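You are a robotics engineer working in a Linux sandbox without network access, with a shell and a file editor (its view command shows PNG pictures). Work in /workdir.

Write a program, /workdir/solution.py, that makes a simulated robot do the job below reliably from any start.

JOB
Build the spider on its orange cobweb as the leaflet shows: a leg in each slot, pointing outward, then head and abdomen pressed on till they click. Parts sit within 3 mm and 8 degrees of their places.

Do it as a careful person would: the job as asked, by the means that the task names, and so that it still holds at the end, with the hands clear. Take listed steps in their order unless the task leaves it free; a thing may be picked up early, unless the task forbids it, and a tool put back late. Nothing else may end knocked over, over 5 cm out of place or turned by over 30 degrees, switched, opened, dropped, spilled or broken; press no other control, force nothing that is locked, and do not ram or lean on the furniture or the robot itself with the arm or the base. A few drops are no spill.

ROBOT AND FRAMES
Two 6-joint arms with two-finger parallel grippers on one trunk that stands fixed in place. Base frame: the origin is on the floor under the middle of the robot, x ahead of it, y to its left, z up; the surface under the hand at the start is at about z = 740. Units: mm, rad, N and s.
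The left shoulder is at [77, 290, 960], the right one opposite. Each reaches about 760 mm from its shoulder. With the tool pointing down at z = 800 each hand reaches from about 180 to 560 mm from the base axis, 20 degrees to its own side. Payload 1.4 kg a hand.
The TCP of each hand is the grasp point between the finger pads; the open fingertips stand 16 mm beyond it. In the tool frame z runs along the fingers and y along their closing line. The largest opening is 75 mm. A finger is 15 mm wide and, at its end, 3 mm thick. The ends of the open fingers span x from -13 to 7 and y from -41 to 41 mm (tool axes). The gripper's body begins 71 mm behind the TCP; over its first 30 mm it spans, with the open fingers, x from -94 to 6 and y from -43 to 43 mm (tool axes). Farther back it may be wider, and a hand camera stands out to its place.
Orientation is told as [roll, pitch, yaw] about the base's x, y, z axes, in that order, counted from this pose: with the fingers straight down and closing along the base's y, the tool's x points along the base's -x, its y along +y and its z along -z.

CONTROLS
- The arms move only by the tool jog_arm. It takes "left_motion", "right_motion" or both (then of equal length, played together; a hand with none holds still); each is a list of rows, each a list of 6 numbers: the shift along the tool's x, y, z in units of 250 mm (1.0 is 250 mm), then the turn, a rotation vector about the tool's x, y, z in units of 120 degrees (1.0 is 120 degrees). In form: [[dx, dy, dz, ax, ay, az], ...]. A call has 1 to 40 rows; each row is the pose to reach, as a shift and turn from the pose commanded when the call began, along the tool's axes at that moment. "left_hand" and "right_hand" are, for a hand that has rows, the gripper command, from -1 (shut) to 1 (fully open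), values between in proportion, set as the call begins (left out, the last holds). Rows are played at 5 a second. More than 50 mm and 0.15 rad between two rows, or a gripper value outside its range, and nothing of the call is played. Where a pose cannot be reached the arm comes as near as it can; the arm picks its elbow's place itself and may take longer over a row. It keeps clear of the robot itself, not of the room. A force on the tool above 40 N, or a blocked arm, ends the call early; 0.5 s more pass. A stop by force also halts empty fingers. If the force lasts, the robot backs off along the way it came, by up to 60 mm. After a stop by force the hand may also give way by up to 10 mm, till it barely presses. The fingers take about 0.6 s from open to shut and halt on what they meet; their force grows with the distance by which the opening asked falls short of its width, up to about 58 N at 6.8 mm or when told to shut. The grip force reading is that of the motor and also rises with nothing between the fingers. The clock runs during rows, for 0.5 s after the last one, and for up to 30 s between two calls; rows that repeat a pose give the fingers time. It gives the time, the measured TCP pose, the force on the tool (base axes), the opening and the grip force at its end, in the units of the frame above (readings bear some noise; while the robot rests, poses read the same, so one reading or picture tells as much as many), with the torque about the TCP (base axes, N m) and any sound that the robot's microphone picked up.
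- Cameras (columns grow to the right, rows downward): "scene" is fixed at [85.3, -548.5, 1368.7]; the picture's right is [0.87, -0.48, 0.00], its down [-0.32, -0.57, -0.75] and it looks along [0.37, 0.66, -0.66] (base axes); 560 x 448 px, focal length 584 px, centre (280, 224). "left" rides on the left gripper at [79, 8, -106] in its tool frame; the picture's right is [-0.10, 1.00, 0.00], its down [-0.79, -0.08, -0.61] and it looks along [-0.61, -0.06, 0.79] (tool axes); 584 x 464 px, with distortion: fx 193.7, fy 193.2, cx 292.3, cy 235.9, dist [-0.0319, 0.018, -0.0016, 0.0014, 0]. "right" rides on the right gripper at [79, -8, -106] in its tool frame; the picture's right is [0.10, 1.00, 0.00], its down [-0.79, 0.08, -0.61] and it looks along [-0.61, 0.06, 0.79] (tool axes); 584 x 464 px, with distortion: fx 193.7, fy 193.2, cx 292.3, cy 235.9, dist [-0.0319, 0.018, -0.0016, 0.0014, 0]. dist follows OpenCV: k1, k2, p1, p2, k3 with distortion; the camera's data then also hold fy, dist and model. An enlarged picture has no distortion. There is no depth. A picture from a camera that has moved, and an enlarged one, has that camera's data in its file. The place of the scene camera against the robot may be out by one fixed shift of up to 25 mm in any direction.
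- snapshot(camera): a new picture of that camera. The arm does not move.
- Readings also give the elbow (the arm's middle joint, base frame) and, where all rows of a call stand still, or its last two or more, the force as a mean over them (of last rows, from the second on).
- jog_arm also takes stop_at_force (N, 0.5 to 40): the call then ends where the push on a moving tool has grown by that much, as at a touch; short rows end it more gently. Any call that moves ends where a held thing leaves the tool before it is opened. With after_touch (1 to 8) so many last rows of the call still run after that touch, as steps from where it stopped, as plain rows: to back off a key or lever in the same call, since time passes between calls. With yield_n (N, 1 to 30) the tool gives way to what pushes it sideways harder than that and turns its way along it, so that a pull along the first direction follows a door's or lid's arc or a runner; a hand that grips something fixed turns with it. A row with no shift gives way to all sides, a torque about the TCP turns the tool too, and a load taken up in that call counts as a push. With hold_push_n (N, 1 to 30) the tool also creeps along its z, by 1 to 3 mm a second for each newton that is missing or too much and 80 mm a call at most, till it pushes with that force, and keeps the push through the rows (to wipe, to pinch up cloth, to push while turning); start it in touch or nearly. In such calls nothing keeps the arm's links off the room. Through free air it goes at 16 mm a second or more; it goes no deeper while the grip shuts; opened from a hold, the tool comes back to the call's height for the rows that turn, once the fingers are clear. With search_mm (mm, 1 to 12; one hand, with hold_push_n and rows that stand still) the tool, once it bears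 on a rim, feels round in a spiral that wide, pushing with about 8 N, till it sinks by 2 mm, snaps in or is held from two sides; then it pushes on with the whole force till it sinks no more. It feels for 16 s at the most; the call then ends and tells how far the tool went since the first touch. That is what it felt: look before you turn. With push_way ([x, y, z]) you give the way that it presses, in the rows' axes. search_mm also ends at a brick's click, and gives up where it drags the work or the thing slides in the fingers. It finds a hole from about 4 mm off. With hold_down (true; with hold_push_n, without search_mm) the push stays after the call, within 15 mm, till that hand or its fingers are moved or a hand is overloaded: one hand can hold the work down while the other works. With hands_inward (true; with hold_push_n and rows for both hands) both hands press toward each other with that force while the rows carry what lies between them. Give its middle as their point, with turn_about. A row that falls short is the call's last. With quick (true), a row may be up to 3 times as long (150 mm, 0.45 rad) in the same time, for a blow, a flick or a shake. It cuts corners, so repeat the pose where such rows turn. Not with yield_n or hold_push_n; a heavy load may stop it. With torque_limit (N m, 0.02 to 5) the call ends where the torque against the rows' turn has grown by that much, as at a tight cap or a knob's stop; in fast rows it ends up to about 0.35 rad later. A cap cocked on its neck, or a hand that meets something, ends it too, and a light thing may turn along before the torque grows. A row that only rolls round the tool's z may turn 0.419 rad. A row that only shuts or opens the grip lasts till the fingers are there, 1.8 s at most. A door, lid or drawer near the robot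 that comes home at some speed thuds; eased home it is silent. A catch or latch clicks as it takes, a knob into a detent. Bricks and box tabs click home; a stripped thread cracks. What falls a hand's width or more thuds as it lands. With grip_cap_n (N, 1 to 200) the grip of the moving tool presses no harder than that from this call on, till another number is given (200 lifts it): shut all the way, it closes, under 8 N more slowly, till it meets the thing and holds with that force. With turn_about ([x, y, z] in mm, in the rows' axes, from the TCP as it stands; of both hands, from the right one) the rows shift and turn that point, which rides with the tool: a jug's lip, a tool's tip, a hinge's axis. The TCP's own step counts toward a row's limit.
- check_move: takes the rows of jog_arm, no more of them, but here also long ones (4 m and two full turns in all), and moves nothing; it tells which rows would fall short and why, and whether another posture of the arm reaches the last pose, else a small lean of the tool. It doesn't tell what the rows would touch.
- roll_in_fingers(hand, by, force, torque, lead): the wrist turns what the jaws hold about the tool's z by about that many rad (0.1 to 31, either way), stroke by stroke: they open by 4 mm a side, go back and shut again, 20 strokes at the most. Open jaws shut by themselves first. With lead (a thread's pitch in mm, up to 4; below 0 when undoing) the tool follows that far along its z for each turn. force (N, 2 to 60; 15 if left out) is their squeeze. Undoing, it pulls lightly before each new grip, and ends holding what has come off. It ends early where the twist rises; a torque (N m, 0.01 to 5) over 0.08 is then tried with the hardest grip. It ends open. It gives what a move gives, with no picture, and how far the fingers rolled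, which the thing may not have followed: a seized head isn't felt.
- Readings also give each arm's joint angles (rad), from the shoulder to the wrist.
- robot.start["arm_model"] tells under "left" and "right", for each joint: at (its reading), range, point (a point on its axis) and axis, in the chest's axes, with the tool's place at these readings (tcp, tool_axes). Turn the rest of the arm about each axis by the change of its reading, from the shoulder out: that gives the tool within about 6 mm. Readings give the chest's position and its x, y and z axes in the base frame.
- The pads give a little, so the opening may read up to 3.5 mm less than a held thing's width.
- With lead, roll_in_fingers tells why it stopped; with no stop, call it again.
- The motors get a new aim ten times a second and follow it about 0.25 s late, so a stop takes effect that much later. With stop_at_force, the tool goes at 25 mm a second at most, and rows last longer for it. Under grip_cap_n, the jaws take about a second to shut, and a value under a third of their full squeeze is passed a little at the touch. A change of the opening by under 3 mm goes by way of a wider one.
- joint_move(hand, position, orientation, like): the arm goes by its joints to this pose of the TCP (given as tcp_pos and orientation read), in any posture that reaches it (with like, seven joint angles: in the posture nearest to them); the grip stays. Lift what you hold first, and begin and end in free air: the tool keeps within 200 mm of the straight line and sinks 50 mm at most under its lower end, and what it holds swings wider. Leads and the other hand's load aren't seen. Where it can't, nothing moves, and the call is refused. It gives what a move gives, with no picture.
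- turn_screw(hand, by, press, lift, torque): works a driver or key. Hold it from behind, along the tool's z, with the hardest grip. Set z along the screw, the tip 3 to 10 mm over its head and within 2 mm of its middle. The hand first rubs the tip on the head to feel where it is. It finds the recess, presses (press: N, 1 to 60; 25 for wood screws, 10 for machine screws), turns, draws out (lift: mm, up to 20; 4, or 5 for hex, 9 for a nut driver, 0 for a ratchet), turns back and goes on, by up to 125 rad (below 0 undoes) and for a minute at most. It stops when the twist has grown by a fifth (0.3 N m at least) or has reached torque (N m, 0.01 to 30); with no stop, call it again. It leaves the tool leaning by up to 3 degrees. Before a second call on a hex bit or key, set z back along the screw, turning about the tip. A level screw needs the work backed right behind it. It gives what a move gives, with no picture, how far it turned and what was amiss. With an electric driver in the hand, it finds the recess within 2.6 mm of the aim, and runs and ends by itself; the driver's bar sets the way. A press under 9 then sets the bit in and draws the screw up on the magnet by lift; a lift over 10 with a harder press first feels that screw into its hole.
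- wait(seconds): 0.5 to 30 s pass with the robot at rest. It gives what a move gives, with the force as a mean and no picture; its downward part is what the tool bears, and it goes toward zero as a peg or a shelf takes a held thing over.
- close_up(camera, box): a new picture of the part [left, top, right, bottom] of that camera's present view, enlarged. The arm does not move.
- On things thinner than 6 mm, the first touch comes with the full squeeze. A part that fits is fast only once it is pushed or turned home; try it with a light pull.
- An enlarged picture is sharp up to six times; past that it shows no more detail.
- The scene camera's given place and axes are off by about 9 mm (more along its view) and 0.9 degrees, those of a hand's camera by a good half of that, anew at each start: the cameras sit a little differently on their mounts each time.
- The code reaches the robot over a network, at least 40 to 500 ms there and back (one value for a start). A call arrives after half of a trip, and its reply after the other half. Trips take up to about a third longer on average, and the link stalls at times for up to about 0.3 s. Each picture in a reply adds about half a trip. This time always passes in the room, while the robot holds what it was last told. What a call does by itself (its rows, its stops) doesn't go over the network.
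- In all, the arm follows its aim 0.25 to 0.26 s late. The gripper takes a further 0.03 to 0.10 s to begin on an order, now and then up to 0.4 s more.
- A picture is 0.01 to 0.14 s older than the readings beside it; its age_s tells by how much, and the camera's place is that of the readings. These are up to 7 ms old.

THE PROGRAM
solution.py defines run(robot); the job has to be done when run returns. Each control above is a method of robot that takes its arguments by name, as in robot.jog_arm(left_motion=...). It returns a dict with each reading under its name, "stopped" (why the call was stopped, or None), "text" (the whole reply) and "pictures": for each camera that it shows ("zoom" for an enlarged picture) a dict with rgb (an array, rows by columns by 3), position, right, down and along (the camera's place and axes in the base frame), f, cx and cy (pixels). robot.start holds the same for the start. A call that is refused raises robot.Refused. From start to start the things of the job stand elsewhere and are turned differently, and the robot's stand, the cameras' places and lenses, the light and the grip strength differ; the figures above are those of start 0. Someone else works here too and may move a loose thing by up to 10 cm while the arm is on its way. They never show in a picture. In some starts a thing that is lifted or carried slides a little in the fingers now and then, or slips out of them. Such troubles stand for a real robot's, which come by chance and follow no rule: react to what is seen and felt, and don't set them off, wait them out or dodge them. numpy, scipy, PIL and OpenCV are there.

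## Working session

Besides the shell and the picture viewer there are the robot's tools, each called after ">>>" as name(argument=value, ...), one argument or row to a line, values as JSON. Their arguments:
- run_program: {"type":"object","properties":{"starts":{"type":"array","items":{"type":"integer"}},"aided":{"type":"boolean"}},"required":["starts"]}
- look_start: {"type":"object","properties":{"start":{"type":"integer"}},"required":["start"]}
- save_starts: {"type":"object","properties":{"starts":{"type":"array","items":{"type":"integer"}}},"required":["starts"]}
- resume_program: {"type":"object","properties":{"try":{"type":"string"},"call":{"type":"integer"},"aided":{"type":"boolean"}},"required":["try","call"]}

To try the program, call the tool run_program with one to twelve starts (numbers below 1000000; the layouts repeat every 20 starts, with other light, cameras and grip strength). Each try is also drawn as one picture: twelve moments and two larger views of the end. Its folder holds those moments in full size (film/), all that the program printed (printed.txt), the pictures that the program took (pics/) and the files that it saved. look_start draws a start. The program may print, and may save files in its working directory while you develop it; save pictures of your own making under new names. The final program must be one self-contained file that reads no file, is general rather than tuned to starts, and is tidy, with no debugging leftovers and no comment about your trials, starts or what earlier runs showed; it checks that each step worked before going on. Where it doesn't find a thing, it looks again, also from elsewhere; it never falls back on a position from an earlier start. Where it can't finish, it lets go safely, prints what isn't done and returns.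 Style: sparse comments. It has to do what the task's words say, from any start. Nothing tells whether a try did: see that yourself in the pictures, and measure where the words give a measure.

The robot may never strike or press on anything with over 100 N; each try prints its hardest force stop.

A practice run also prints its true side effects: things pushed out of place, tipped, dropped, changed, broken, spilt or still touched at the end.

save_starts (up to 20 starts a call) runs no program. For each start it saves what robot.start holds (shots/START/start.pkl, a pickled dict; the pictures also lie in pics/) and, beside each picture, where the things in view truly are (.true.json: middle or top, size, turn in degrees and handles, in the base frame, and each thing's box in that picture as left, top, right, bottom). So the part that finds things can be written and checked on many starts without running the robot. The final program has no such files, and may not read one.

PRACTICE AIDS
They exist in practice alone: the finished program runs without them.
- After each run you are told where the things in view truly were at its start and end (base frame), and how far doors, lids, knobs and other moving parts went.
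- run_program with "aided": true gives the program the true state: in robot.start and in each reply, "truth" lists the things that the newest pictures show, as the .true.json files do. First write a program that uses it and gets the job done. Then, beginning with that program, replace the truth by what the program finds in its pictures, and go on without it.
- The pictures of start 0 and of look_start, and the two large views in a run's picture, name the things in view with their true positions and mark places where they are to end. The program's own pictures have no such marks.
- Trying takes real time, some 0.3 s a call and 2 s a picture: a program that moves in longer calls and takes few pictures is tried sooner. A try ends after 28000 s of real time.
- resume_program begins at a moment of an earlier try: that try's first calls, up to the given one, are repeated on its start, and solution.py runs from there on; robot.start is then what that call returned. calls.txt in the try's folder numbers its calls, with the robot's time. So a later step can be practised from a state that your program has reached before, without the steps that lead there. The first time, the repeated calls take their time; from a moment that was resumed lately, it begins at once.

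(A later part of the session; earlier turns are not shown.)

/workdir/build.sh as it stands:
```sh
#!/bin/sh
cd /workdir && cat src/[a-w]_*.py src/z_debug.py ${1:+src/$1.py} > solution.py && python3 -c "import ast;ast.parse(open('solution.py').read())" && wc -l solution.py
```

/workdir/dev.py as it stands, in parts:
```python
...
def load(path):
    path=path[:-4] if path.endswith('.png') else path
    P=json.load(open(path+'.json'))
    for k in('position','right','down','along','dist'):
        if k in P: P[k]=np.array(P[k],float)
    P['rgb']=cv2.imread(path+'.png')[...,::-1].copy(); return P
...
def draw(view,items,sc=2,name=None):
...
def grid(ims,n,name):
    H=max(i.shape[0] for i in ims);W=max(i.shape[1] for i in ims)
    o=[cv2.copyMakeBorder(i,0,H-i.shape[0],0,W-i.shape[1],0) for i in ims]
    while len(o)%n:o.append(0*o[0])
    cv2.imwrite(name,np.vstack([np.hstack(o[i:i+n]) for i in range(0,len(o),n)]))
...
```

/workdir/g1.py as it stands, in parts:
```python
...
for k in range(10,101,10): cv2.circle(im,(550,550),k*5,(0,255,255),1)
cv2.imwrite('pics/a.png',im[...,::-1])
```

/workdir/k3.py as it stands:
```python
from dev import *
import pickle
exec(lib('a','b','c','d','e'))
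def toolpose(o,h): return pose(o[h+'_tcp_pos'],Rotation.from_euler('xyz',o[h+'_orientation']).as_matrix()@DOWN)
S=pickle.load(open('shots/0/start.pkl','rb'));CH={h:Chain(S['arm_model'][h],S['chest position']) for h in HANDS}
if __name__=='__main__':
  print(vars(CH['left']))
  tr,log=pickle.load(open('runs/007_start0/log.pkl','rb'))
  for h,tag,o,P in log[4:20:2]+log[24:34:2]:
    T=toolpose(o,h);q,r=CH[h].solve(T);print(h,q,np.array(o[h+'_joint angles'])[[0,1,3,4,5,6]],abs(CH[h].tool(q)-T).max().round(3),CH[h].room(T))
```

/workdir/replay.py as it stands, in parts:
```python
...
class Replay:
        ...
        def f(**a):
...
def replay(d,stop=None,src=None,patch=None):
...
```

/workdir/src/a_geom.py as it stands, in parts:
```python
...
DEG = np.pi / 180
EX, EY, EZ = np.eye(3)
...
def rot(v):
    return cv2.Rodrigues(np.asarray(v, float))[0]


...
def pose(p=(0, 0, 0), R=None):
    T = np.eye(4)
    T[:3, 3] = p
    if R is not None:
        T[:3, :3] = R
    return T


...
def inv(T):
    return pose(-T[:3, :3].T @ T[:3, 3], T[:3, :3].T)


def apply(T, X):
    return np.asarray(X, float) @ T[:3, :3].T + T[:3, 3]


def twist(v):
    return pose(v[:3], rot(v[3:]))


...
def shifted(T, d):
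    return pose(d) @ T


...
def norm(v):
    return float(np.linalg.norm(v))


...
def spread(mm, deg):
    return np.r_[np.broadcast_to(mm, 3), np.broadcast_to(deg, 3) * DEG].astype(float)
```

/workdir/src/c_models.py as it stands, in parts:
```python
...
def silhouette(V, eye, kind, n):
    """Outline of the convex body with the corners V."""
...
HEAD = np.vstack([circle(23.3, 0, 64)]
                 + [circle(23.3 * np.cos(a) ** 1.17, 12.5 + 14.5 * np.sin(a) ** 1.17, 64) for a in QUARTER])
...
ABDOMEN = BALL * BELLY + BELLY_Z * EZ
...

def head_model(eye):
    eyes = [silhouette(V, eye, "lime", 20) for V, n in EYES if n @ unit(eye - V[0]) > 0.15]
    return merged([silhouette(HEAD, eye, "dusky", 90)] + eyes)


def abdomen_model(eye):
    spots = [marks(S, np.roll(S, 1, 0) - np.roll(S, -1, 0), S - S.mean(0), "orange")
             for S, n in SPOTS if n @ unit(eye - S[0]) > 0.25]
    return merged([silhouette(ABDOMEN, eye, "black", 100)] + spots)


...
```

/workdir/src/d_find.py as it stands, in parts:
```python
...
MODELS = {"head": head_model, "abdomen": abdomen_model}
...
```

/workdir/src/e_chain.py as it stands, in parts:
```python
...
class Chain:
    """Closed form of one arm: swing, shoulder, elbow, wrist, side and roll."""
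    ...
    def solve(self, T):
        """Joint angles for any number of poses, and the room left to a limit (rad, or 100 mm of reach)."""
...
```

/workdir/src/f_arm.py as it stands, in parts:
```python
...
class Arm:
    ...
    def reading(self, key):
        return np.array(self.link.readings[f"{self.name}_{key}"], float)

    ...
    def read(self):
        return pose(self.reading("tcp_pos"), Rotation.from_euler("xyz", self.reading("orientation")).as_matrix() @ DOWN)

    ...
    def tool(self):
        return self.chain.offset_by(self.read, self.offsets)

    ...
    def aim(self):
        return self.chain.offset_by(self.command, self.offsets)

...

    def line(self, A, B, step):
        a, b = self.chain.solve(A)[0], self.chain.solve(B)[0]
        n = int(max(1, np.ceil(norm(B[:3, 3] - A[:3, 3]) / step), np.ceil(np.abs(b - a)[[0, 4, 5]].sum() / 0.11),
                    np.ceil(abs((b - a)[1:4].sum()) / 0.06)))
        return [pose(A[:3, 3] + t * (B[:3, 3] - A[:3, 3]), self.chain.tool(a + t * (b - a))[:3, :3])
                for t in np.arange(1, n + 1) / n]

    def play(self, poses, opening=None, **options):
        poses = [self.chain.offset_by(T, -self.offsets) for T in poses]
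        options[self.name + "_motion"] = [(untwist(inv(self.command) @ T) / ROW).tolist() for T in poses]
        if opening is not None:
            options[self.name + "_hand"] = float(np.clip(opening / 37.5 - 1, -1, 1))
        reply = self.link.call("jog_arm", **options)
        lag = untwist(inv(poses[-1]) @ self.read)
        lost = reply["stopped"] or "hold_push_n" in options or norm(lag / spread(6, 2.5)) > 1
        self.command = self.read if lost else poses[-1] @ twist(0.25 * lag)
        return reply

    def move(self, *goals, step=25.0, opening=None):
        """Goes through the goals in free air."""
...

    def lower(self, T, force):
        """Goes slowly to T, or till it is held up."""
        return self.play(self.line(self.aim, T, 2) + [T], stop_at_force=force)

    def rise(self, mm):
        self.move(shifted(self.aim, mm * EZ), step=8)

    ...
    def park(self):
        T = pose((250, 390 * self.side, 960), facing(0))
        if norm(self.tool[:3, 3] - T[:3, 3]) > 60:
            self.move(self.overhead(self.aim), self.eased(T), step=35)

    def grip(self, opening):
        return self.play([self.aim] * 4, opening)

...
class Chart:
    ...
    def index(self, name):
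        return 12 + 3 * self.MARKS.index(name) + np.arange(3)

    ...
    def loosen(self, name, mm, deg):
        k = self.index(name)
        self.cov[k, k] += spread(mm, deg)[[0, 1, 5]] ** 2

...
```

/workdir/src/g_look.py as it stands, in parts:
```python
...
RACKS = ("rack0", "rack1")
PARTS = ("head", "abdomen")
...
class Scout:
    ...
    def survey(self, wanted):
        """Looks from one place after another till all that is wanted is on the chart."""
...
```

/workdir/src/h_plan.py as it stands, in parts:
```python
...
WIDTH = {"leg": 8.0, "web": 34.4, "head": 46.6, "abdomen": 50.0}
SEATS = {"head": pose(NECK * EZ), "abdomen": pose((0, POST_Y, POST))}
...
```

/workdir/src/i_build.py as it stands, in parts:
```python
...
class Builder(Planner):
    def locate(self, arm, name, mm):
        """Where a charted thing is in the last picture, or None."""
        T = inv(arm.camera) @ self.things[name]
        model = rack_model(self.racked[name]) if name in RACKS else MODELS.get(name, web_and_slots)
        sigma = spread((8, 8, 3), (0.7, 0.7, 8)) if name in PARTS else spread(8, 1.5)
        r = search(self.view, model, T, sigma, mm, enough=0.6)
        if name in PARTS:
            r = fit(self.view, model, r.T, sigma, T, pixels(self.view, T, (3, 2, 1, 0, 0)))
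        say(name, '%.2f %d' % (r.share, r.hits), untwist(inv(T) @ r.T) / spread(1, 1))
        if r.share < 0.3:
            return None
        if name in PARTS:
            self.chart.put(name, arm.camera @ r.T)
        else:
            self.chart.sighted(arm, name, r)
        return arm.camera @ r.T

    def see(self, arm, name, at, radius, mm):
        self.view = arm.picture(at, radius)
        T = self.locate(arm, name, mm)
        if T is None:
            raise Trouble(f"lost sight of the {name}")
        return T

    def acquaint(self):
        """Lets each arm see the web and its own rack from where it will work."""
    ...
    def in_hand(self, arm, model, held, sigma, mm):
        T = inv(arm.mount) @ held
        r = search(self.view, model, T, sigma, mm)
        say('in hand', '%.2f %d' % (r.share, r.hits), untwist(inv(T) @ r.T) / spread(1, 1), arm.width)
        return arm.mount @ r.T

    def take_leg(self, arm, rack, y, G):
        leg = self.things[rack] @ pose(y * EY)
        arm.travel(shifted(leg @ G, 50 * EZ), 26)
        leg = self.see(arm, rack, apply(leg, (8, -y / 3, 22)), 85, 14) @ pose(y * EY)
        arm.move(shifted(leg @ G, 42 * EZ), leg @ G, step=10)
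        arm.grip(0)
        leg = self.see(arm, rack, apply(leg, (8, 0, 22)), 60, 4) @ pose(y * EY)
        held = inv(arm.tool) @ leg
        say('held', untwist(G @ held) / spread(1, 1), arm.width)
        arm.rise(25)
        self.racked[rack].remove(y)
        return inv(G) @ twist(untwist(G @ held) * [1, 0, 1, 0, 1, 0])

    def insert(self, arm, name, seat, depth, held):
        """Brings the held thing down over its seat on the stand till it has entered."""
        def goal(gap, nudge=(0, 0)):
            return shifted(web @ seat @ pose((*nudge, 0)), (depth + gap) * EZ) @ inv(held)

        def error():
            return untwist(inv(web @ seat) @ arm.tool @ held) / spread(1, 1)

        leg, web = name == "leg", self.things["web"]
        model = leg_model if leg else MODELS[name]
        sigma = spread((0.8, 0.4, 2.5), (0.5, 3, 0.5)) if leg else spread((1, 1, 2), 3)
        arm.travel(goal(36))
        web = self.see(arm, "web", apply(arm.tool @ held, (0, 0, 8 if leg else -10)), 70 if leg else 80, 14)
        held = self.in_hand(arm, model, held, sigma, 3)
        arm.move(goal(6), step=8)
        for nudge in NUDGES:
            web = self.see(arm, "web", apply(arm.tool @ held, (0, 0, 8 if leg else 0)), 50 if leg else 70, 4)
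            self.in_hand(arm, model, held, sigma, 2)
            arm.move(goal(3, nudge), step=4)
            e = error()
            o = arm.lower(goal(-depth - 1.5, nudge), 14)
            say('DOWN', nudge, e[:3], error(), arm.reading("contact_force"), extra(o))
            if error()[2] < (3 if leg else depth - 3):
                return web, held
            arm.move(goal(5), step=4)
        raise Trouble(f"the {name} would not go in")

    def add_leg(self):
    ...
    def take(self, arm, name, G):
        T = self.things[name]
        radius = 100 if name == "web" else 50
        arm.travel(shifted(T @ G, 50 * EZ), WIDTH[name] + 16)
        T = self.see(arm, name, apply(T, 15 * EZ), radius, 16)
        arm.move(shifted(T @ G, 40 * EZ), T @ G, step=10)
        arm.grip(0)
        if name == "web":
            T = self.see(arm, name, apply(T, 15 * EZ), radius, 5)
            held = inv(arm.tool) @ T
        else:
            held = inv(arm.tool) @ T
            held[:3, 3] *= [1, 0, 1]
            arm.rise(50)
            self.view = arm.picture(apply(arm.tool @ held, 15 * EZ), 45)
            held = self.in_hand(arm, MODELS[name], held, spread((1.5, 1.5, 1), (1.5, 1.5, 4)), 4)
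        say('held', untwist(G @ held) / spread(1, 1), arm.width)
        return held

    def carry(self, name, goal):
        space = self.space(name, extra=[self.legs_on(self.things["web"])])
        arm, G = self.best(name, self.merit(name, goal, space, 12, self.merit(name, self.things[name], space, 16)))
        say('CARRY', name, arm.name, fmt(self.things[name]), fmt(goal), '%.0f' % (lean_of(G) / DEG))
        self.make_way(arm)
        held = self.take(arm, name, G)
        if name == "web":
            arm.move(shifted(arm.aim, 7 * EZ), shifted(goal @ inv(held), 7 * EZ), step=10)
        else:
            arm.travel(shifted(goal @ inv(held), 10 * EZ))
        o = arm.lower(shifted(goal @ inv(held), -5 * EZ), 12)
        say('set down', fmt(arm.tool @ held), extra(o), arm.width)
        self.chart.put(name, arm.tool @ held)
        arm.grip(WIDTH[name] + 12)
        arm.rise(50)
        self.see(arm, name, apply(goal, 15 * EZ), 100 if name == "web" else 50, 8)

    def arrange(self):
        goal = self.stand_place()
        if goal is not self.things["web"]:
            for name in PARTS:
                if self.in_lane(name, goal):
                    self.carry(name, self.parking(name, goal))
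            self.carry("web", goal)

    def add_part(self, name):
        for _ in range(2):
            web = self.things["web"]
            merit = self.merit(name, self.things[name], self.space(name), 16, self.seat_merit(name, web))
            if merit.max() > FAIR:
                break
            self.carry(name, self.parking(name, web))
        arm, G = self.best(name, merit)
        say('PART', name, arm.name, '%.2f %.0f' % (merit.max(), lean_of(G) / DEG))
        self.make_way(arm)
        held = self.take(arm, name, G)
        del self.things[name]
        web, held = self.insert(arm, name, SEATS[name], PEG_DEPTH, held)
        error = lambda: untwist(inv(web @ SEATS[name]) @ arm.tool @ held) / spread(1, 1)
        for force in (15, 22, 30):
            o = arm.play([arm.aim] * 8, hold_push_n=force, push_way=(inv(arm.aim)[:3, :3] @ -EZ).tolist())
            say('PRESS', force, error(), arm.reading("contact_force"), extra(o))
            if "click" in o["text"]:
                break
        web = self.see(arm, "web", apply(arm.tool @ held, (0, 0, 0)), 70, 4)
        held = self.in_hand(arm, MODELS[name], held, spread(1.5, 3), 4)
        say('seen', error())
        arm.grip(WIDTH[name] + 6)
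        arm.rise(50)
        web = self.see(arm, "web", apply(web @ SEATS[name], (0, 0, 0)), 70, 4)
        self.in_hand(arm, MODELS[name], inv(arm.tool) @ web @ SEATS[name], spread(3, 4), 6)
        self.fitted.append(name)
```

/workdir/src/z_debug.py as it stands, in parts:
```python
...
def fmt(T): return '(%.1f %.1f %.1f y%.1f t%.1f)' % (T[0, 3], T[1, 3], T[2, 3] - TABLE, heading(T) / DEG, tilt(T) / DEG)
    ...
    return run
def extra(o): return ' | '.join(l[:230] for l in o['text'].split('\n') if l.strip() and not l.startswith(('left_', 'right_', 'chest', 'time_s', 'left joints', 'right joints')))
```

```bash
cd /workdir; python3 - <<'E'
exec(open('k3.py').read().split('if __name__')[0])
st,log=pickle.load(open('runs/012_start3/log.pkl','rb'))
ch=Chain(st['arm_model']['right'],st['chest position'])
C=toolpose(log[-3][2],'right')
for r in log[-1][1]['right_motion']:
    T=C@twist(np.array(r)*np.r_[[250]*3,[120*DEG]*3]);q,re=ch.solve(T);print(T[:3,3],np.degrees(q),re.round(3))
o=log[-1][2];print(o['text'][:700])
E
cat > r2.py <<'E'
from replay import *
from dev import draw,grid
ims=[]
def patch(G):
    s=G['search'];f=G['fit']
    def say(*a):
        k=len(G['LOG'])
        if k in K and a[0] in('head','abdomen','in hand'):
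            v,m,r=last;v2=G['View'].__new__(G['View']);v2.__dict__.update(v.__dict__);v2.rgb=255*(v.rgb/255)**.6;ims.append(draw(v2,[(m,r.T)],1.2))
    def fit(v,m,*a,**k):
        r=f(v,m,*a,**k);last[:]=v,m,r;return r
    def search(v,m,*a,**k):
        r=s(v,m,*a,**k);last[:]=v,m,r;return r
    G.update(say=say,fit=fit,search=search)
last=[]
K=(178,182);replay('runs/012_start12',183,patch=patch)
K=(27,31);replay('runs/012_start9',32,patch=patch)
grid(ims,2,'pics/a.png')
E
python3 r2.py
```

```text
[489.28   0.74 860.66] [ 30.63  56.47  34.87  84.19   0.81 105.33] 0.237
[488.95   0.47 885.02] [ 30.63  56.56  29.18  89.8    0.81 105.33] 0.166
[485.2    5.44 884.88] [31.07 57.1  28.24 89.59  0.39 99.91] 0.156
[481.45  10.42 884.74] [31.56 57.75 27.11 89.49 -0.05 94.54] 0.144
[477.71  15.41 884.6 ] [32.09 58.48 25.79 89.49 -0.48 89.2 ] 0.13
[473.96  20.42 884.47] [32.66 59.3  24.3  89.59 -0.92 83.92] 0.116
[470.22  25.45 884.35] [33.28 60.2  22.62 89.79 -1.37 78.67] 0.1
[466.48  30.5  884.25] [33.93 61.18 20.77 90.09 -1.81 73.46] 0.085
[462.74  35.56 884.16] [34.62 62.25 18.72 90.49 -2.26 68.3 ] 0.069
[459.    40.64 884.08] [35.35 63.41 16.47 91.01 -2.7  63.16] 0.053
[455.26  45.73 884.03] [36.12 64.68 13.96 91.67 -3.15 58.07] 0.038
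[451.5   50.84 883.99] [36.91 66.11 11.11 92.51 -3.59 53.  ] 0.024
[447.72  55.96 884.03] [37.74 67.85  7.58 93.71 -4.02 47.97] 0.011
[443.94  61.11 884.13] [38.6  71.56  0.   97.   -4.46 42.97] -0.001
[440.17  66.28 884.24] [39.48 71.56  0.   96.42 -4.89 37.98] -0.011
[436.4   71.45 884.36] [40.37 71.54  0.   95.84 -5.31 33.02] -0.019
[432.62  76.64 884.5 ] [41.29 71.51  0.   95.28 -5.74 28.08] -0.026
[428.85  81.83 884.65] [42.22 71.48  0.   94.72 -6.15 23.15] -0.03
[425.07  87.04 884.81] [43.16 71.43  0.   94.16 -6.57 18.23] -0.031
[421.29  92.24 884.99] [44.11 71.38  0.   93.61 -6.97 13.31] -0.031
[417.51  97.46 885.17] [45.07 71.32  0.   93.06 -7.38  8.41] -0.027
[413.72 102.67 885.36] [46.02 71.26  0.   92.51 -7.78  3.5 ] -0.021
[409.94 107.89 885.56] [46.98 71.19  0.   91.97 -8.18 -1.41] -0.012
[406.14 113.1  885.77] [47.93 71.12  0.   91.43 -8.58 -6.33] -0.001
[402.35 118.32 885.98] [ 48.87  66.93   8.43  86.57  -8.97 -11.25] 0.014
[398.54 123.56 886.29] [ 49.8   64.85  12.54  83.94  -9.37 -16.18] 0.031
[394.69 128.77 886.66] [ 50.71  63.03  16.09  81.59  -9.77 -21.13] 0.051
[390.82 133.97 887.04] [ 51.61  61.36  19.36  79.38 -10.17 -26.09] 0.073
[386.94 139.15 887.45] [ 52.49  59.77  22.47  77.26 -10.57 -31.08] 0.099
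[383.04 144.31 887.87] [ 53.34  58.25  25.45  75.2  -10.98 -36.09] 0.127
[383.04 144.31 887.87] [ 53.34  58.25  25.45  75.2  -10.98 -36.09] 0.127
time_s: 105.4
left_tcp_pos: [263.2, 393.8, 959.8]
left_orientation: [-0.019, -0.061, -0.028]
left_contact_force: [-1.4, -0.5, -0.4]
left_moment: [0.02, -0.01, 0.02]
left_width: 74.9
left_gripper_force: 0.0
left_joint angles: [-0.386, -0.073, 0.0, 1.967, 1.199, 1.529, -0.412]
left_elbow: [61.4, 298.9, 1222.0]
right_tcp_pos: [459.0, 66.6, 867.1]
right_orientation: [0.212, -0.108, -0.162]
right_contact_force: [-2.1, -2.4, -5.1]
right_moment: [0.03, -0.06, 0.06]
right_width: 25.7
right_gripper_force: 0.1
right_joint angles: [0.663, 1.265, 0.0, 0.281, 1.367, 1.504, 0.822]
right_elbow: [272.6, -134.7, 1040.4]
right hand out of reach, approached as far as the arm can: row 15 (row 15: the arm can't 
calls 183 pics 61 cpu 30
calls 32 pics 16 cpu 22
```

View /workdir/pics/a.png

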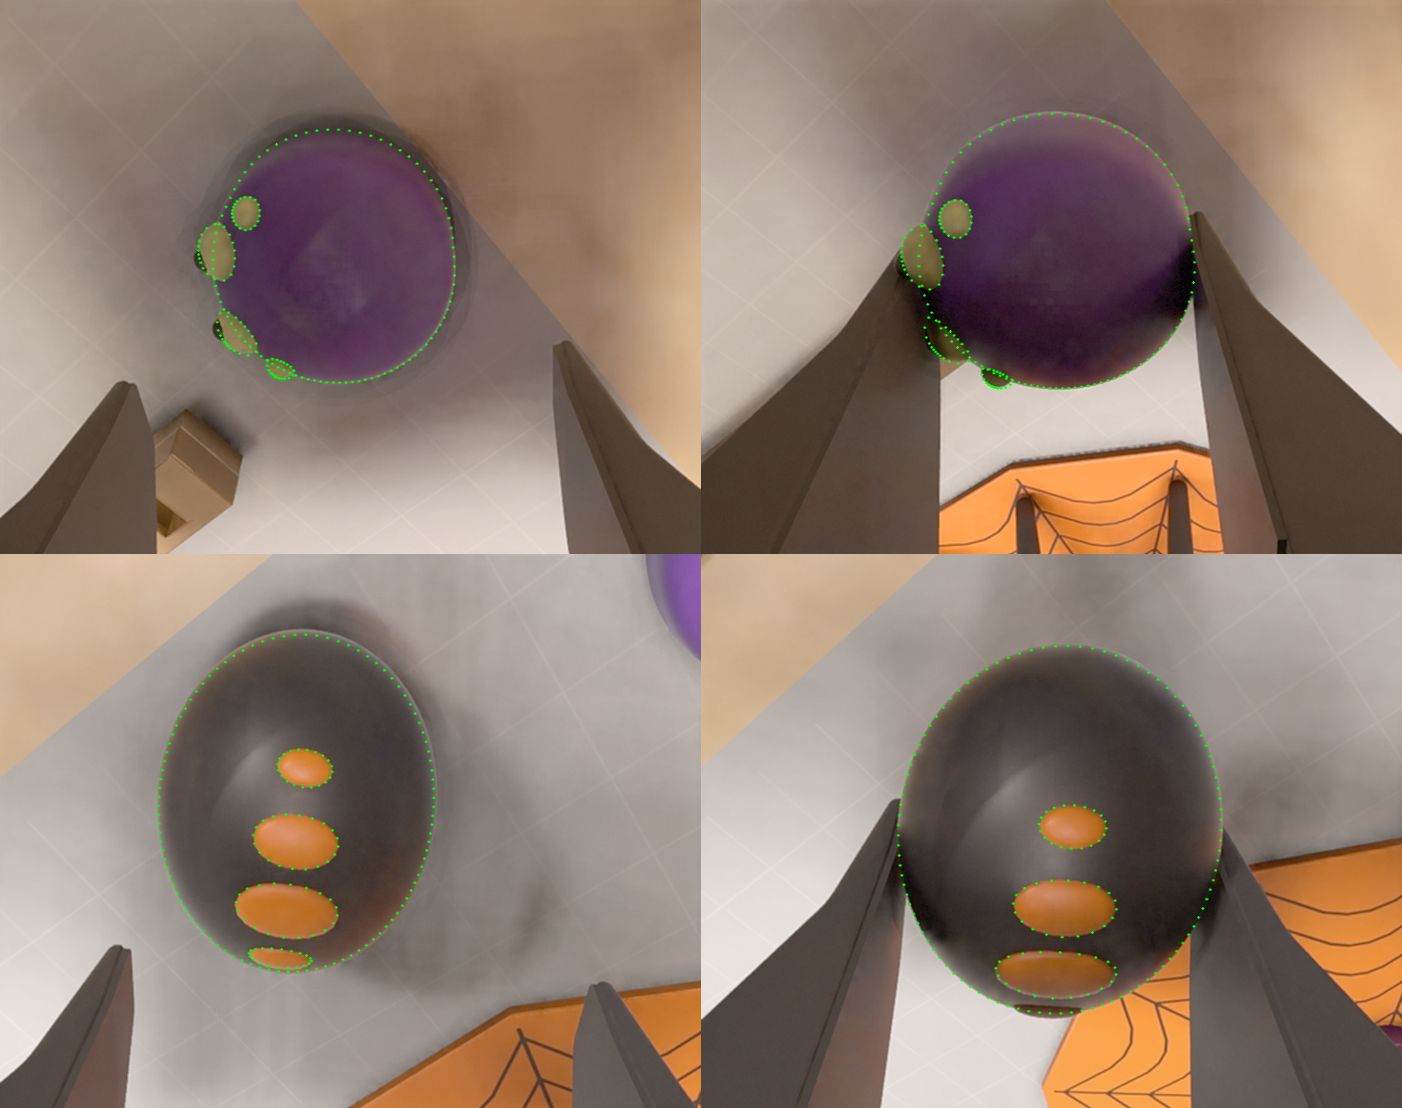

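```bash
cd /workdir; python3 - <<'E'
s=open('src/f_arm.py').read()
a=s.index('    def line(');b=s.index('    def play(')
s=s[:a]+'''    def line(self, A, B, step):
        """Poses from A to B: straight, but drawn in where that would overstretch the arm."""
        (a, b), ends = self.chain.solve(np.array([A, B]))
        n = int(max(1, np.ceil(norm(B[:3, 3] - A[:3, 3]) / step), np.ceil(np.abs(b - a)[[0, 4, 5]].sum() / 0.11),
                    np.ceil(abs((b - a)[1:4].sum()) / 0.06)))
        path = []
        for t in np.arange(1, n + 1) / n:
            T = pose(A[:3, 3] + t * (B[:3, 3] - A[:3, 3]), self.chain.tool(a + t * (b - a))[:3, :3])
            q, reach = self.chain.solve(T)
            lack = min(0.12, ends[0] + t * (ends[1] - ends[0])) - reach
            path.append(shifted(T, -105 * max(0.0, lack) * rot(EZ * q[0])[:, 0]))
        return path

'''+s[b:]
a=s.index('    def lower(');b=s.index('    def rise(')
s=s[:a]+'''    def press(self, force, rows):
        """Sinks till it bears on something with that force."""
        return self.play([self.aim] * rows, hold_push_n=force, push_way=(self.aim[:3, :3].T @ -EZ).tolist())

'''+s[b:]
open('src/f_arm.py','w').write(s)

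s=open('src/c_models.py').read()
s=s.replace('''def head_model(eye):''','''def head_model(eye, kind="dusky"):''').replace('silhouette(HEAD, eye, "dusky", 90)','silhouette(HEAD, eye, kind, 90)')
s=s.replace('''def abdomen_model(eye):''','''def abdomen_model(eye, kind="black"):''').replace('silhouette(ABDOMEN, eye, "black", 100)','silhouette(ABDOMEN, eye, kind, 100)')
open('src/c_models.py','w').write(s)

s=open('src/i_build.py').read()
s=s.replace('spread((8, 8, 3), (0.7, 0.7, 8))','spread((8, 8, 0.6), (0.7, 0.7, 8))')
s=s.replace('''        r = search(self.view, model, T, sigma, mm, enough=0.6)
''','''        r = search(self.view, model, T, sigma, mm, enough=0.6)
        if r.share < 0.3:
            r = search(self.view, model, T, sigma * 2, 35, (0, -5, 5), 3, 0.5)
''')
s=s.replace('''            o = arm.lower(goal(-depth - 1.5, nudge), 14)
''','''            t = self.link.readings["time_s"]
            o = arm.press(4, 8)
            self.chart.loosen("web", 3, 2)
''').replace('''arm.reading("contact_force"), extra(o))
            if error''','''arm.reading("contact_force"), '%.1fs' % (o["time_s"] - t), extra(o))
            if error''')
s=s.replace("o = arm.lower(shifted(goal @ inv(held), -5 * EZ), 12)","o = arm.press(3, 6)")
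s=s.replace('''            held = self.in_hand(arm, MODELS[name], held, spread((1.5, 1.5, 1), (1.5, 1.5, 4)), 4)
''','''            held = self.in_hand(arm, MODELS[name], held, self.play_of(name, held, 3, 2), 5)
            held = self.in_hand(arm, lambda eye: MODELS[name](eye, "any"), held, self.play_of(name, held, 3, 2), 0)
''')
s=s.replace('''    def take_leg(''','''    def play_of(self, name, held, mm, deg):
        """How far a held part may be off: it can slide along the pads and turn about their closing line."""
        across = np.outer(held[1, :3], held[1, :3])
        cov = np.zeros((6, 6))
        cov[:3, :3] = mm ** 2 * (np.eye(3) - across) + 0.6 ** 2 * across
        cov[3:, 3:] = (deg ** 2 * across + 0.5 ** 2 * np.eye(3) + deg ** 2 * 3 * np.outer(EZ, EZ)) * DEG ** 2
        return cov

    def take_leg(''')
s=s.replace('''        r = search(self.view, model, T, sigma, mm)
''','''        r = search(self.view, model, T, sigma, mm) if mm else fit(self.view, model, T, sigma, reaches=(5, 4, 3, 3))
''')
s=s.replace("else spread((1, 1, 2), 3)","else self.play_of(name, held, 1, 1)")
s=s.replace('''        held = self.in_hand(arm, model, held, sigma, 3)
''','''        seen = self.in_hand(arm, model, held, sigma, 3)
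        if leg: held = seen
''')
a=s.index('        for force in (15');b=s.index('        arm.grip(WIDTH[name] + 6)')
s=s[:a]+'''        for force in (12, 18, 25):
            if "snap" in self.link.readings["text"]:
                break
            o = arm.press(force, 6)
            say('PRESS', force, error(), arm.reading("contact_force"), extra(o))
        arm.move(goal(web, 0) if 0 else web @ SEATS[name] @ inv(held))
        web = self.see(arm, "web", apply(arm.tool @ held, (0, 0, 0)), 70, 8)
        say('SEEN', error(), arm.reading("contact_force"))
        self.in_hand(arm, MODELS[name], held, self.play_of(name, held, 1, 1), 4)
'''+s[b:]
open('src/i_build.py','w').write(s)
s=open('src/z_debug.py').read()
s=s.replace("def extra(o): return ' | '.join(l[:230]","def extra(o): return ' | '.join(l.replace('the force on the tool changed by as much as was asked; the commanded pose now lies on the row','')[:130]")
open('src/z_debug.py','w').write(s)
E
cat > src/x5.py <<'E'
@guarded
def run(robot):
    j = Builder(robot)
    j.survey(("web",) + RACKS + PARTS)
    j.acquaint()
    say(*[n + fmt(T) for n, T in j.things.items()])
    j.arrange()
    for k in range(2): j.add_leg()
    for n in PARTS: j.add_part(n)
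    for a in j.arms: a.park()
E
./build.sh x5
```

```text
1479 solution.py
```

>>> run_program(
  starts=[32,3,0,6],
)

```text
start 32: the program ran to its end; ended at 159 s after 70 calls; force stops 0; side effects: none; picture: runs/013_start32/film.png
truly, at the start (base frame, mm): cobweb stand middle [370.0, 23.0, 760.0], turned -91.0 degrees; spider leg middle [288.0, 204.0, 772.0], turned 90.0 degrees; spider leg middle [330.0, 204.0, 772.0], turned 90.0 degrees; spider leg middle [372.0, 204.0, 772.0], turned 90.0 degrees; spider leg middle [414.0, 204.0, 772.0], turned 90.0 degrees; spider leg middle [288.0, -140.0, 772.0], turned -90.0 degrees; spider leg middle [330.0, -140.0, 772.0], turned -90.0 degrees; spider leg middle [372.0, -140.0, 772.0], turned -90.0 degrees; spider leg middle [414.0, -140.0, 772.0], turned -90.0 degrees; spider head middle [481.0, 189.0, 753.0], turned -124.0 degrees; spider abdomen middle [498.0, -206.0, 761.0], turned -17.0 degrees; leg bone middle [414.0, -281.0, 767.0], turned 180.0 degrees; leg bone middle [414.0, -319.0, 767.0], turned 180.0 degrees; backbone middle [301.0, -288.0, 758.0], turned -70.0 degrees; arm bone middle [415.0, -357.0, 768.0], turned 180.0 degrees; grinning skull middle [302.0, -378.0, 773.0], turned -105.0 degrees
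truly, at the end (base frame, mm): cobweb stand middle [371.0, 22.0, 760.0], turned -91.0 degrees; spider leg middle [288.0, 204.0, 772.0], turned 90.0 degrees; spider leg middle [330.0, 204.0, 772.0], turned 90.0 degrees; spider leg middle [372.0, 204.0, 772.0], turned 90.0 degrees; spider leg middle [414.0, 204.0, 772.0], turned 90.0 degrees; spider leg middle [288.0, -140.0, 772.0], turned -90.0 degrees; spider leg middle [330.0, -140.0, 772.0], turned -90.0 degrees; spider leg middle [356.0, 75.0, 776.0], turned 105.0 degrees; spider leg middle [330.0, 58.0, 776.0], turned 138.0 degrees; spider head middle [520.0, 128.0, 754.0], turned -128.0 degrees; spider abdomen middle [498.0, -206.0, 761.0], turned -17.0 degrees; grinning skull middle [302.0, -378.0, 773.0], turned -105.0 degrees; ribcage middle [221.0, -308.0, 765.0], turned -98.0 degrees; pelvis middle [216.0, -408.0, 753.0], turned -80.0 degrees; backbone middle [301.0, -288.0, 758.0], turned -70.0 degrees; leaflet middle [663.0, 18.0, 873.0], turned -92.0 degrees
#70 EXC Trouble('lost sight of the head')
calls 70 pics 28 cpu 17

start 3: the program ran to its end; ended at 313 s after 160 calls; force stops 0; side effects: sp belly is still touched; picture: runs/013_start3/film.png
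truly, at the start (base frame, mm): cobweb stand middle [519.0, -20.0, 760.0], turned 89.0 degrees; spider leg middle [388.0, 154.0, 772.0], turned 90.0 degrees; spider leg middle [430.0, 154.0, 772.0], turned 90.0 degrees; spider leg middle [472.0, 154.0, 772.0], turned 90.0 degrees; spider leg middle [514.0, 154.0, 772.0], turned 90.0 degrees; spider leg middle [388.0, -190.0, 772.0], turned -90.0 degrees; spider leg middle [430.0, -190.0, 772.0], turned -90.0 degrees; spider leg middle [472.0, -190.0, 772.0], turned -90.0 degrees; spider leg middle [514.0, -190.0, 772.0], turned -90.0 degrees; spider head middle [306.0, 127.0, 753.0], turned -130.0 degrees; spider abdomen middle [312.0, -52.0, 761.0], turned -46.0 degrees; ribcage middle [321.0, -358.0, 765.0], turned -98.0 degrees; backbone middle [401.0, -338.0, 758.0], turned -70.0 degrees; leg bone middle [514.0, -331.0, 767.0], turned 180.0 degrees; grinning skull middle [402.0, -428.0, 773.0], turned -105.0 degrees; leg bone middle [514.0, -369.0, 767.0], turned 180.0 degrees
truly, at the end (base frame, mm): cobweb stand middle [494.0, -11.0, 760.0], turned 89.0 degrees; spider leg middle [388.0, 154.0, 772.0], turned 90.0 degrees; spider leg middle [430.0, 154.0, 772.0], turned 90.0 degrees; spider leg middle [472.0, 154.0, 772.0], turned 90.0 degrees; spider leg middle [514.0, 154.0, 772.0], turned 90.0 degrees; spider leg middle [388.0, -190.0, 772.0], turned -90.0 degrees; spider leg middle [511.0, -63.0, 776.0], turned -73.0 degrees; spider leg middle [472.0, -190.0, 772.0], turned -90.0 degrees; spider leg middle [536.0, -46.0, 776.0], turned -41.0 degrees; spider head middle [494.0, -11.0, 785.0], turned 90.0 degrees; spider abdomen middle [433.0, -9.0, 786.0], turned 90.0 degrees; ribcage middle [321.0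, -358.0, 765.0], turned -98.0 degrees; pelvis middle [316.0, -458.0, 753.0], turned -80.0 degrees; grinning skull middle [402.0, -428.0, 773.0], turned -105.0 degrees; backbone middle [401.0, -338.0, 758.0], turned -70.0 degrees; leg bone middle [514.0, -369.0, 767.0], turned 180.0 degrees
#160 EXC Trouble('the abdomen would not go in')
calls 160 pics 52 cpu 29

start 0: the program ran to its end; ended at 338 s after 181 calls; force stops 0; side effects: sp belly is still touched; picture: runs/013_start0/film.png
truly, at the start (base frame, mm): cobweb stand middle [388.0, -3.0, 760.0], turned -93.0 degrees; spider leg middle [338.0, 154.0, 772.0], turned 90.0 degrees; spider leg middle [380.0, 154.0, 772.0], turned 90.0 degrees; spider leg middle [422.0, 154.0, 772.0], turned 90.0 degrees; spider leg middle [464.0, 154.0, 772.0], turned 90.0 degrees; spider leg middle [338.0, -190.0, 772.0], turned -90.0 degrees; spider leg middle [380.0, -190.0, 772.0], turned -90.0 degrees; spider leg middle [422.0, -190.0, 772.0], turned -90.0 degrees; spider leg middle [464.0, -190.0, 772.0], turned -90.0 degrees; spider head middle [263.0, 145.0, 753.0], turned 0.0 degrees; spider abdomen middle [223.0, -85.0, 761.0], turned 91.0 degrees; backbone middle [351.0, -338.0, 758.0], turned -70.0 degrees; leg bone middle [464.0, -331.0, 767.0], turned 180.0 degrees; ribcage middle [271.0, -358.0, 765.0], turned -98.0 degrees; leg bone middle [464.0, -369.0, 767.0], turned 180.0 degrees; grinning skull middle [352.0, -428.0, 773.0], turned -105.0 degrees
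truly, at the end (base frame, mm): cobweb stand middle [391.0, 0.0, 760.0], turned -93.0 degrees; spider leg middle [338.0, 154.0, 772.0], turned 90.0 degrees; spider leg middle [380.0, 154.0, 772.0], turned 90.0 degrees; spider leg middle [422.0, 154.0, 772.0], turned 90.0 degrees; spider leg middle [464.0, 154.0, 772.0], turned 90.0 degrees; spider leg middle [378.0, 53.0, 776.0], turned 104.0 degrees; spider leg middle [380.0, -190.0, 772.0], turned -90.0 degrees; spider leg middle [351.0, 38.0, 776.0], turned 136.0 degrees; spider leg middle [464.0, -190.0, 772.0], turned -90.0 degrees; spider head middle [391.0, -1.0, 785.0], turned -94.0 degrees; spider abdomen middle [453.0, -5.0, 786.0], turned -94.0 degrees; ribcage middle [271.0, -358.0, 765.0], turned -98.0 degrees; leaflet middle [657.0, -52.0, 873.0], turned -81.0 degrees; grinning skull middle [352.0, -428.0, 773.0], turned -105.0 degrees; pelvis middle [266.0, -458.0, 753.0], turned -80.0 degrees; backbone middle [351.0, -338.0, 758.0], turned -70.0 degrees
#181 EXC Trouble('the abdomen would not go in')
calls 181 pics 68 cpu 41

start 6: the program ran to its end; ended at 364 s after 169 calls; force stops 0; side effects: sp belly is still touched; picture: runs/013_start6/film.png
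truly, at the start (base frame, mm): cobweb stand middle [502.0, -20.0, 760.0], turned -87.0 degrees; spider leg middle [438.0, 154.0, 772.0], turned 90.0 degrees; spider leg middle [480.0, 154.0, 772.0], turned 90.0 degrees; spider leg middle [522.0, 154.0, 772.0], turned 90.0 degrees; spider leg middle [564.0, 154.0, 772.0], turned 90.0 degrees; spider leg middle [438.0, -190.0, 772.0], turned -90.0 degrees; spider leg middle [480.0, -190.0, 772.0], turned -90.0 degrees; spider leg middle [522.0, -190.0, 772.0], turned -90.0 degrees; spider leg middle [564.0, -190.0, 772.0], turned -90.0 degrees; spider head middle [336.0, -21.0, 753.0], turned -61.0 degrees; spider abdomen middle [357.0, 156.0, 761.0], turned -131.0 degrees; pelvis middle [366.0, -458.0, 753.0], turned -80.0 degrees; ribcage middle [371.0, -358.0, 765.0], turned -98.0 degrees; grinning skull middle [452.0, -428.0, 773.0], turned -105.0 degrees; backbone middle [451.0, -338.0, 758.0], turned -70.0 degrees; graveyard plinth middle [501.0, -593.0, 771.0], turned -90.0 degrees
truly, at the end (base frame, mm): cobweb stand middle [432.0, -11.0, 760.0], turned -101.0 degrees; spider leg middle [438.0, 154.0, 772.0], turned 90.0 degrees; spider leg middle [480.0, 154.0, 772.0], turned 90.0 degrees; spider leg middle [522.0, 154.0, 772.0], turned 90.0 degrees; spider leg middle [564.0, 154.0, 772.0], turned 90.0 degrees; spider leg middle [398.0, 32.0, 776.0], turned 129.0 degrees; spider leg middle [425.0, 44.0, 776.0], turned 97.0 degrees; spider leg middle [522.0, -190.0, 772.0], turned -90.0 degrees; spider leg middle [564.0, -190.0, 772.0], turned -90.0 degrees; spider head middle [432.0, -11.0, 785.0], turned -101.0 degrees; spider abdomen middle [492.0, -22.0, 789.0], turned -101.0 degrees; leaflet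 middle [746.0, -34.0, 873.0], turned -82.0 degrees; leg bone middle [564.0, -331.0, 767.0], turned 180.0 degrees; backbone middle [451.0, -338.0, 758.0], turned -70.0 degrees; leg bone middle [564.0, -369.0, 767.0], turned 180.0 degrees; ribcage middle [371.0, -358.0, 765.0], turned -98.0 degrees
#169 EXC Trouble('the abdomen would not go in')
calls 169 pics 52 cpu 34
```

```bash
cd /workdir; for s in 3 0 6; do echo == $s; grep -E 'DOWN|PRESS|SEEN|LEG|PART|CARRY|set down' runs/013_start$s/said.txt | cut -c1-165; done; sed -n '/PART head/,/PART abd/p' runs/013_start0/said.txt | grep -v DOWN| cut -c1-120
```

```text
== 3
#25 CARRY web right (509.4 -20.9 0.0 y88.0 t0.0) (479.4 -10.9 0.0 y88.0 t0.0) 0
#34 set down (481.1 -11.5 -0.4 y88.2 t0.1)  33.2
#37 LEG right 63.0 0 0.92 15
#51 DOWN (0, 0) [-2.04 -2.11 12.1 ] [-2.02 -2.11 10.55 -0.46  0.54  0.16] [6.9 5.1 6.4] 2.4s 
#55 DOWN (0, 0) [ 0.13 -0.09  9.28] [ 0.1   0.44 -0.33 -0.04 -0.24 -0.07] [1.8 1.9 5.4] 2.4s 
#58 LEG right -21.0 1 1.00 0
#72 DOWN (0, 0) [-0.61 -0.29 14.69] [-0.55  0.49 10.17 -0.02  0.37 -0.03] [ 1.5 -0.3  6.7] 2.4s 
#76 DOWN (0, 0) [-0.82  0.64 11.24] [-1.26  0.53 10.05  0.15  0.32  0.16] [5.4 2.5 6. ] 2.4s 
#80 DOWN (-1, 0) [-0.53  0.74 11.12] [ 0.92  0.1  -2.48 -0.21 -0.41 -0.03] [6.  3.5 6.3] 2.4s 
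#83 PART head left 0.82 20
#98 DOWN (0, 0) [-0.15  1.52 14.08] [-0.93  0.7   7.94 -0.12 -0.08  0.06] [ 0.1 -0.6  7.5] 2.4s 
#102 DOWN (0, 0) [-2.56 -0.21  9.7 ] [-3.05 -0.12  9.    0.04  0.6  -0.34] [ 6.  -3.2  7.2] 2.4s 
#106 DOWN (-1, 0) [-0.99 -0.18 10.46] [-0.45  0.45  5.19  0.11 -0.24 -0.06] [ 2.9 -1.6  7.3] 2.4s 
#107 PRESS 12 [-0.7   1.11  1.93  0.24 -0.32 -0.1 ] [-0.4  0.4 13.3] 
#108 PRESS 18 [-0.55  1.34 -3.32  0.46 -0.39  0.04] [-7.3  5.6 18.5] heard: snap
#110 SEEN [ 0.07  0.06  0.9  -0.14  0.25  0.33] [ 1.5 -1.  15.6]
#113 PART abdomen left 0.79 40
#127 DOWN (0, 0) [-0.56 -0.26 12.32] [-2.33 -3.24  8.02 -0.73  0.4   0.15] [-2.   2.9  7.3] 2.4s 
#131 DOWN (0, 0) [-0.78 -1.38  9.16] [-0.18 -1.99  7.4  -0.76 -0.17  0.34] [-1.6  0.5  6.6] 2.4s 
#135 DOWN (-1, 0) [-2.01  1.34  8.66] [-2.62  0.21  7.6   0.25 -0.11 -0.18] [-1.5  2.   6.2] 2.4s 
#139 DOWN (1, 0) [0.58 0.72 8.82] [ 0.06 -0.04  7.52  0.04  0.28  0.03] [-0.4 -1.3  6.4] 2.3s 
#143 DOWN (0, 0) [0.22 0.67 9.06] [-0.68 -0.8   7.26 -0.42 -0.14 -0.01] [-4.6  4.2  8.1] 2.3s 
#147 DOWN (0, 1) [0.44 1.98 9.19] [ 0.77  0.39  7.62 -0.26  0.25  0.08] [-0.1  0.3  7.4] 2.4s 
#151 DOWN (0, -1) [ 0.52  0.62 11.31] [-1.73 -1.93  7.91  0.09 -0.01  0.36] [-1.9  2.1  6.5] 2.4s 
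#155 DOWN (-2, 0) [-0.71  0.05  8.98] [-1.62 -1.49  7.87 -0.56  0.1  -0.07] [-1.   0.5  6.8] 2.4s 
#159 DOWN (2, 0) [1.7  0.25 8.69] [ 1.7  -0.8   7.48 -0.12 -0.18  0.1 ] [-3.9  3.9  6.5] 2.4s 
    for n in PARTS: j.add_part(n)
== 0
#60 LEG right 21.0 0 1.00 0
#75 DOWN (0, 0) [-0.26  0.04 14.81] [ 0.56 -0.09  1.83 -0.1   0.24  0.04] [-2.  -1.7  2.3] 2.2s 
#78 LEG right -63.0 1 0.97 5
#92 DOWN (0, 0) [ 0.04  0.02 15.58] [ 0.36 -0.12  5.95 -0.07  0.23  0.14] [-0.6 -1.2  1.9] 2.3s 
#96 DOWN (0, 0) [ 0.17  0.19 11.96] [ 0.54 -0.07  1.41 -0.02 -0.17  0.01] [-1.1 -1.   2.5] 2.2s 
#99 PART head right 0.70 30
#113 DOWN (0, 0) [ 0.56 -1.06 11.68] [-0.29 -0.39  5.12  0.    0.01 -0.05] [-1.6 -1.5  7.8] 2.1s 
#114 PRESS 12 [-1.75  0.2   2.2   0.18  0.38 -0.2 ] [-2.7 -3.4 14. ] 
#115 PRESS 18 [-3.07  0.84 -1.94  0.23  0.67 -0.29] [-4.1 -6.1 17.4] heard: snap
#117 SEEN [-0.76 -0.07  0.35  0.08  0.94 -0.24] [-4.1 -3.4 11.1]
#120 CARRY abdomen right (221.4 -83.9 0.0 y90.4 t0.0) (260.4 -113.4 0.0 y170.4 t0.0) 15
#130 set down (260.9 -113.4 2.3 y170.3 t0.2)  48.3
#133 PART abdomen left 0.92 10
#148 DOWN (0, 0) [ 0.44 -0.83 12.23] [ 0.6  -0.64  7.61 -0.11  0.12  0.16] [-2.8  2.1  5.4] 2.2s 
#152 DOWN (0, 0) [ 0.06 -0.01  8.4 ] [ 0.27 -0.62  7.01  0.17 -0.1  -0.06] [ 4.7 -4.3  6. ] 2.2s 
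#156 DOWN (-1, 0) [-0.45  0.76 10.09] [-0.84  0.07  7.4  -0.02  0.11  0.11] [-1.5  1.   5.6] 2.1s 
#160 DOWN (1, 0) [1.59 0.91 9.33] [ 0.94  0.16  7.03  0.02 -0.   -0.07] [-4.8  4.1  5.3] 2.1s 
#164 DOWN (0, 0) [0.44 0.3  8.42] [ 0.06 -0.02  7.13 -0.09  0.11 -0.  ] [ 6.  -6.   7.1] 2.2s 
#168 DOWN (0, 1) [ 1.01  0.92 10.48] [ 0.18 -0.31  7.08 -0.17 -0.29  0.03] [ 5.2 -4.3  6. ] 2.2s 
#172 DOWN (0, -1) [ 0.38 -0.99  8.68] [ 0.21 -1.46  7.79 -0.09  0.12 -0.21] [ 5.4 -4.1  5.7] 2.2s 
#176 DOWN (-2, 0) [-1.82 -0.02  8.46] [-1.21 -0.18  7.36  0.16 -0.07 -0.18] [ 5.4 -5.4  5.9] 2.2s 
#180 DOWN (2, 0) [ 2.11  2.06 10.56] [1.54 0.68 7.47 0.04 0.22 0.09] [ 0.7 -0.4  6. ] 2.2s 
    for n in PARTS: j.add_part(n)
== 6
#23 CARRY head right (354.0 -16.2 0.0 y-60.3 t0.0) (355.9 -182.2 0.0 y-60.3 t0.0) 0
#34 set down (357.9 -182.8 4.3 y-60.5 t0.3)  45.8
#37 CARRY web right (511.4 -29.6 0.0 y-87.9 t0.0) (441.4 -19.6 0.0 y-102.9 t0.0) 0
#45 set down (441.2 -18.9 -0.2 y-102.5 t0.3)  33.0
#48 LEG right -63.0 0 1.00 0
#62 DOWN (0, 0) [-0.84  0.16 14.57] [-1.08 -0.8  10.81 -0.31  0.15 -0.13] [2.5 3.5 6.8] 2.5s 
#66 DOWN (0, 0) [ 0.19 -0.95 12.7 ] [ 0.48  0.62 -0.85  0.55 -0.21  0.01] [-2.2 -1.5  2.1] 2.4s 
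#69 LEG right -21.0 1 0.97 5
#83 DOWN (0, 0) [-0.55  0.9  12.29] [ 0.35 -0.06  2.   -0.26  0.1  -0.03] [-2.3 -2.4  1.1] 2.4s 
#86 PART head right 0.95 10
#100 DOWN (0, 0) [-0.34 -0.07 13.05] [-0.28 -0.21  5.57  0.17  0.26  0.13] [-5.1 -4.3  5.1] 2.4s 
#101 PRESS 12 [ 0.05 -0.15  2.96  0.16  0.2   0.02] [-0.4  0.2 12.1] 
#102 PRESS 18 [ 0.32 -0.22 -2.11  0.38  0.13 -0.03] [ 2.5  1.2 18.9] heard: snap
#104 SEEN [-0.88  0.09  0.4   0.1  -0.17  0.01] [-4.7 -3.9 15.2]
#107 CARRY abdomen left (373.0 161.4 0.0 y-130.6 t0.0) (355.9 117.3 0.0 y-130.6 t0.0) 0
#118 set down (354.1 117.1 5.3 y-131.0 t0.2)  48.2
#121 PART abdomen right 0.73 10
#136 DOWN (0, 0) [-0.29  0.36 12.77] [-0.03  0.11  7.47  0.08 -0.01  0.11] [-6.2 -4.4  4. ] 2.4s 
#140 DOWN (0, 0) [-0.16 -0.47  9.09] [-0.   -0.75  7.8  -0.02 -0.16  0.16] [7.3 4.6 6.3] 2.4s 
#144 DOWN (-1, 0) [-1.47  0.42 10.12] [-0.65 -0.78  7.63  0.31  0.13  0.11] [4.4 3.2 6. ] 2.4s 
#148 DOWN (1, 0) [ 0.04 -0.16 10.93] [ 0.44  0.43  8.03 -0.16 -0.13 -0.21] [6.9 3.2 6. ] 2.4s 
#152 DOWN (0, 0) [-0.22 -0.04  8.69] [-0.91 -0.92  7.39 -0.12  0.38 -0.2 ] [4.8 3.5 7.3] 2.4s 
#156 DOWN (0, 1) [0.01 0.76 9.76] [ 0.41 -0.05  7.56 -0.46 -0.03 -0.  ] [-3.4 -2.   7.2] 2.5s 
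#160 DOWN (0, -1) [-0.5  -1.13  8.89] [-0.55 -1.58  7.59 -0.06  0.23  0.12] [-5.3 -3.1  4.7] 2.4s 
#164 DOWN (-2, 0) [-2.47  0.71 10.65] [-2.12  0.1   8.05  0.24  0.05  0.21] [7.1 4.2 7.2] 2.4s 
#168 DOWN (2, 0) [ 0.68 -0.13  8.67] [ 1.16 -0.59  7.27  0.13 -0.17 -0.02] [0.3 1.1 6.5] 2.4s 
    for n in PARTS: j.add_part(n)
#99 PART head right 0.70 30
#102 head 0.85 110 [-4.9  -6.82  0.12  0.67  0.61 -2.02]
#106 in hand 0.76 80 [ 1.17 -0.34 -0.41 -0.65 -0.65 -0.37] 45.4
#106 in hand 0.74 77 [ 0.05 -0.15  0.01 -0.29  0.01  0.24] 45.4
#106 held [ 0.55 -0.32 -1.9  -1.14 -0.39 -0.36] 45.4
#109 web 0.88 344 [-1.31  0.58 -0.94 -0.26  0.31 -0.06]
#109 in hand 0.65 69 [-0.16 -0.1  -0.63 -0.33 -1.25  0.13] 45.4
#111 web 0.70 240 [-1.62 -0.99 -0.98 -0.15  0.15  0.17]
#111 in hand 0.64 68 [ 0.56  0.04  0.23  0.04 -0.27 -0.06] 45.4
#114 PRESS 12 [-1.75  0.2   2.2   0.18  0.38 -0.2 ] [-2.7 -3.4 14. ] 
#115 PRESS 18 [-3.07  0.84 -1.94  0.23  0.67 -0.29] [-4.1 -6.1 17.4] heard: snap
#117 web 0.78 262 [-2.59  1.2  -2.17 -0.04 -0.11  0.1 ]
#117 SEEN [-0.76 -0.07  0.35  0.08  0.94 -0.24] [-4.1 -3.4 11.1]
#117 in hand 0.65 69 [ 1.12 -0.02  0.61 -0.05 -0.2  -0.18] 45.4
#120 web 0.74 303 [-1.42  1.42  1.21  0.18  0.3  -0.  ]
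#120 in hand 0.66 99 [-0.09  0.17  1.2   0.94  0.5  -0.04] 52.3
#120 CARRY abdomen right (221.4 -83.9 0.0 y90.4 t0.0) (260.4 -113.4 0.0 y170.4 t0.0) 15
#123 abdomen 0.89 161 [-4.62  0.97 -1.18  1.    0.15  0.57]
#127 in hand 0.81 126 [-0.01  0.84  0.13  1.05 -0.01 -0.22] 48.3
#127 in hand 0.88 137 [ 0.03 -0.17  0.38 -0.53 -0.08  0.1 ] 48.3
#127 held [ 0.02 -0.38  0.01  0.44 -0.47  0.07] 48.3
#130 set down (260.9 -113.4 2.3 y170.3 t0.2)  48.3
#133 abdomen 0.86 154 [-0.67 -2.79 -0.15  0.92 -0.15  0.12]
#133 PART abdomen left 0.92 10
```

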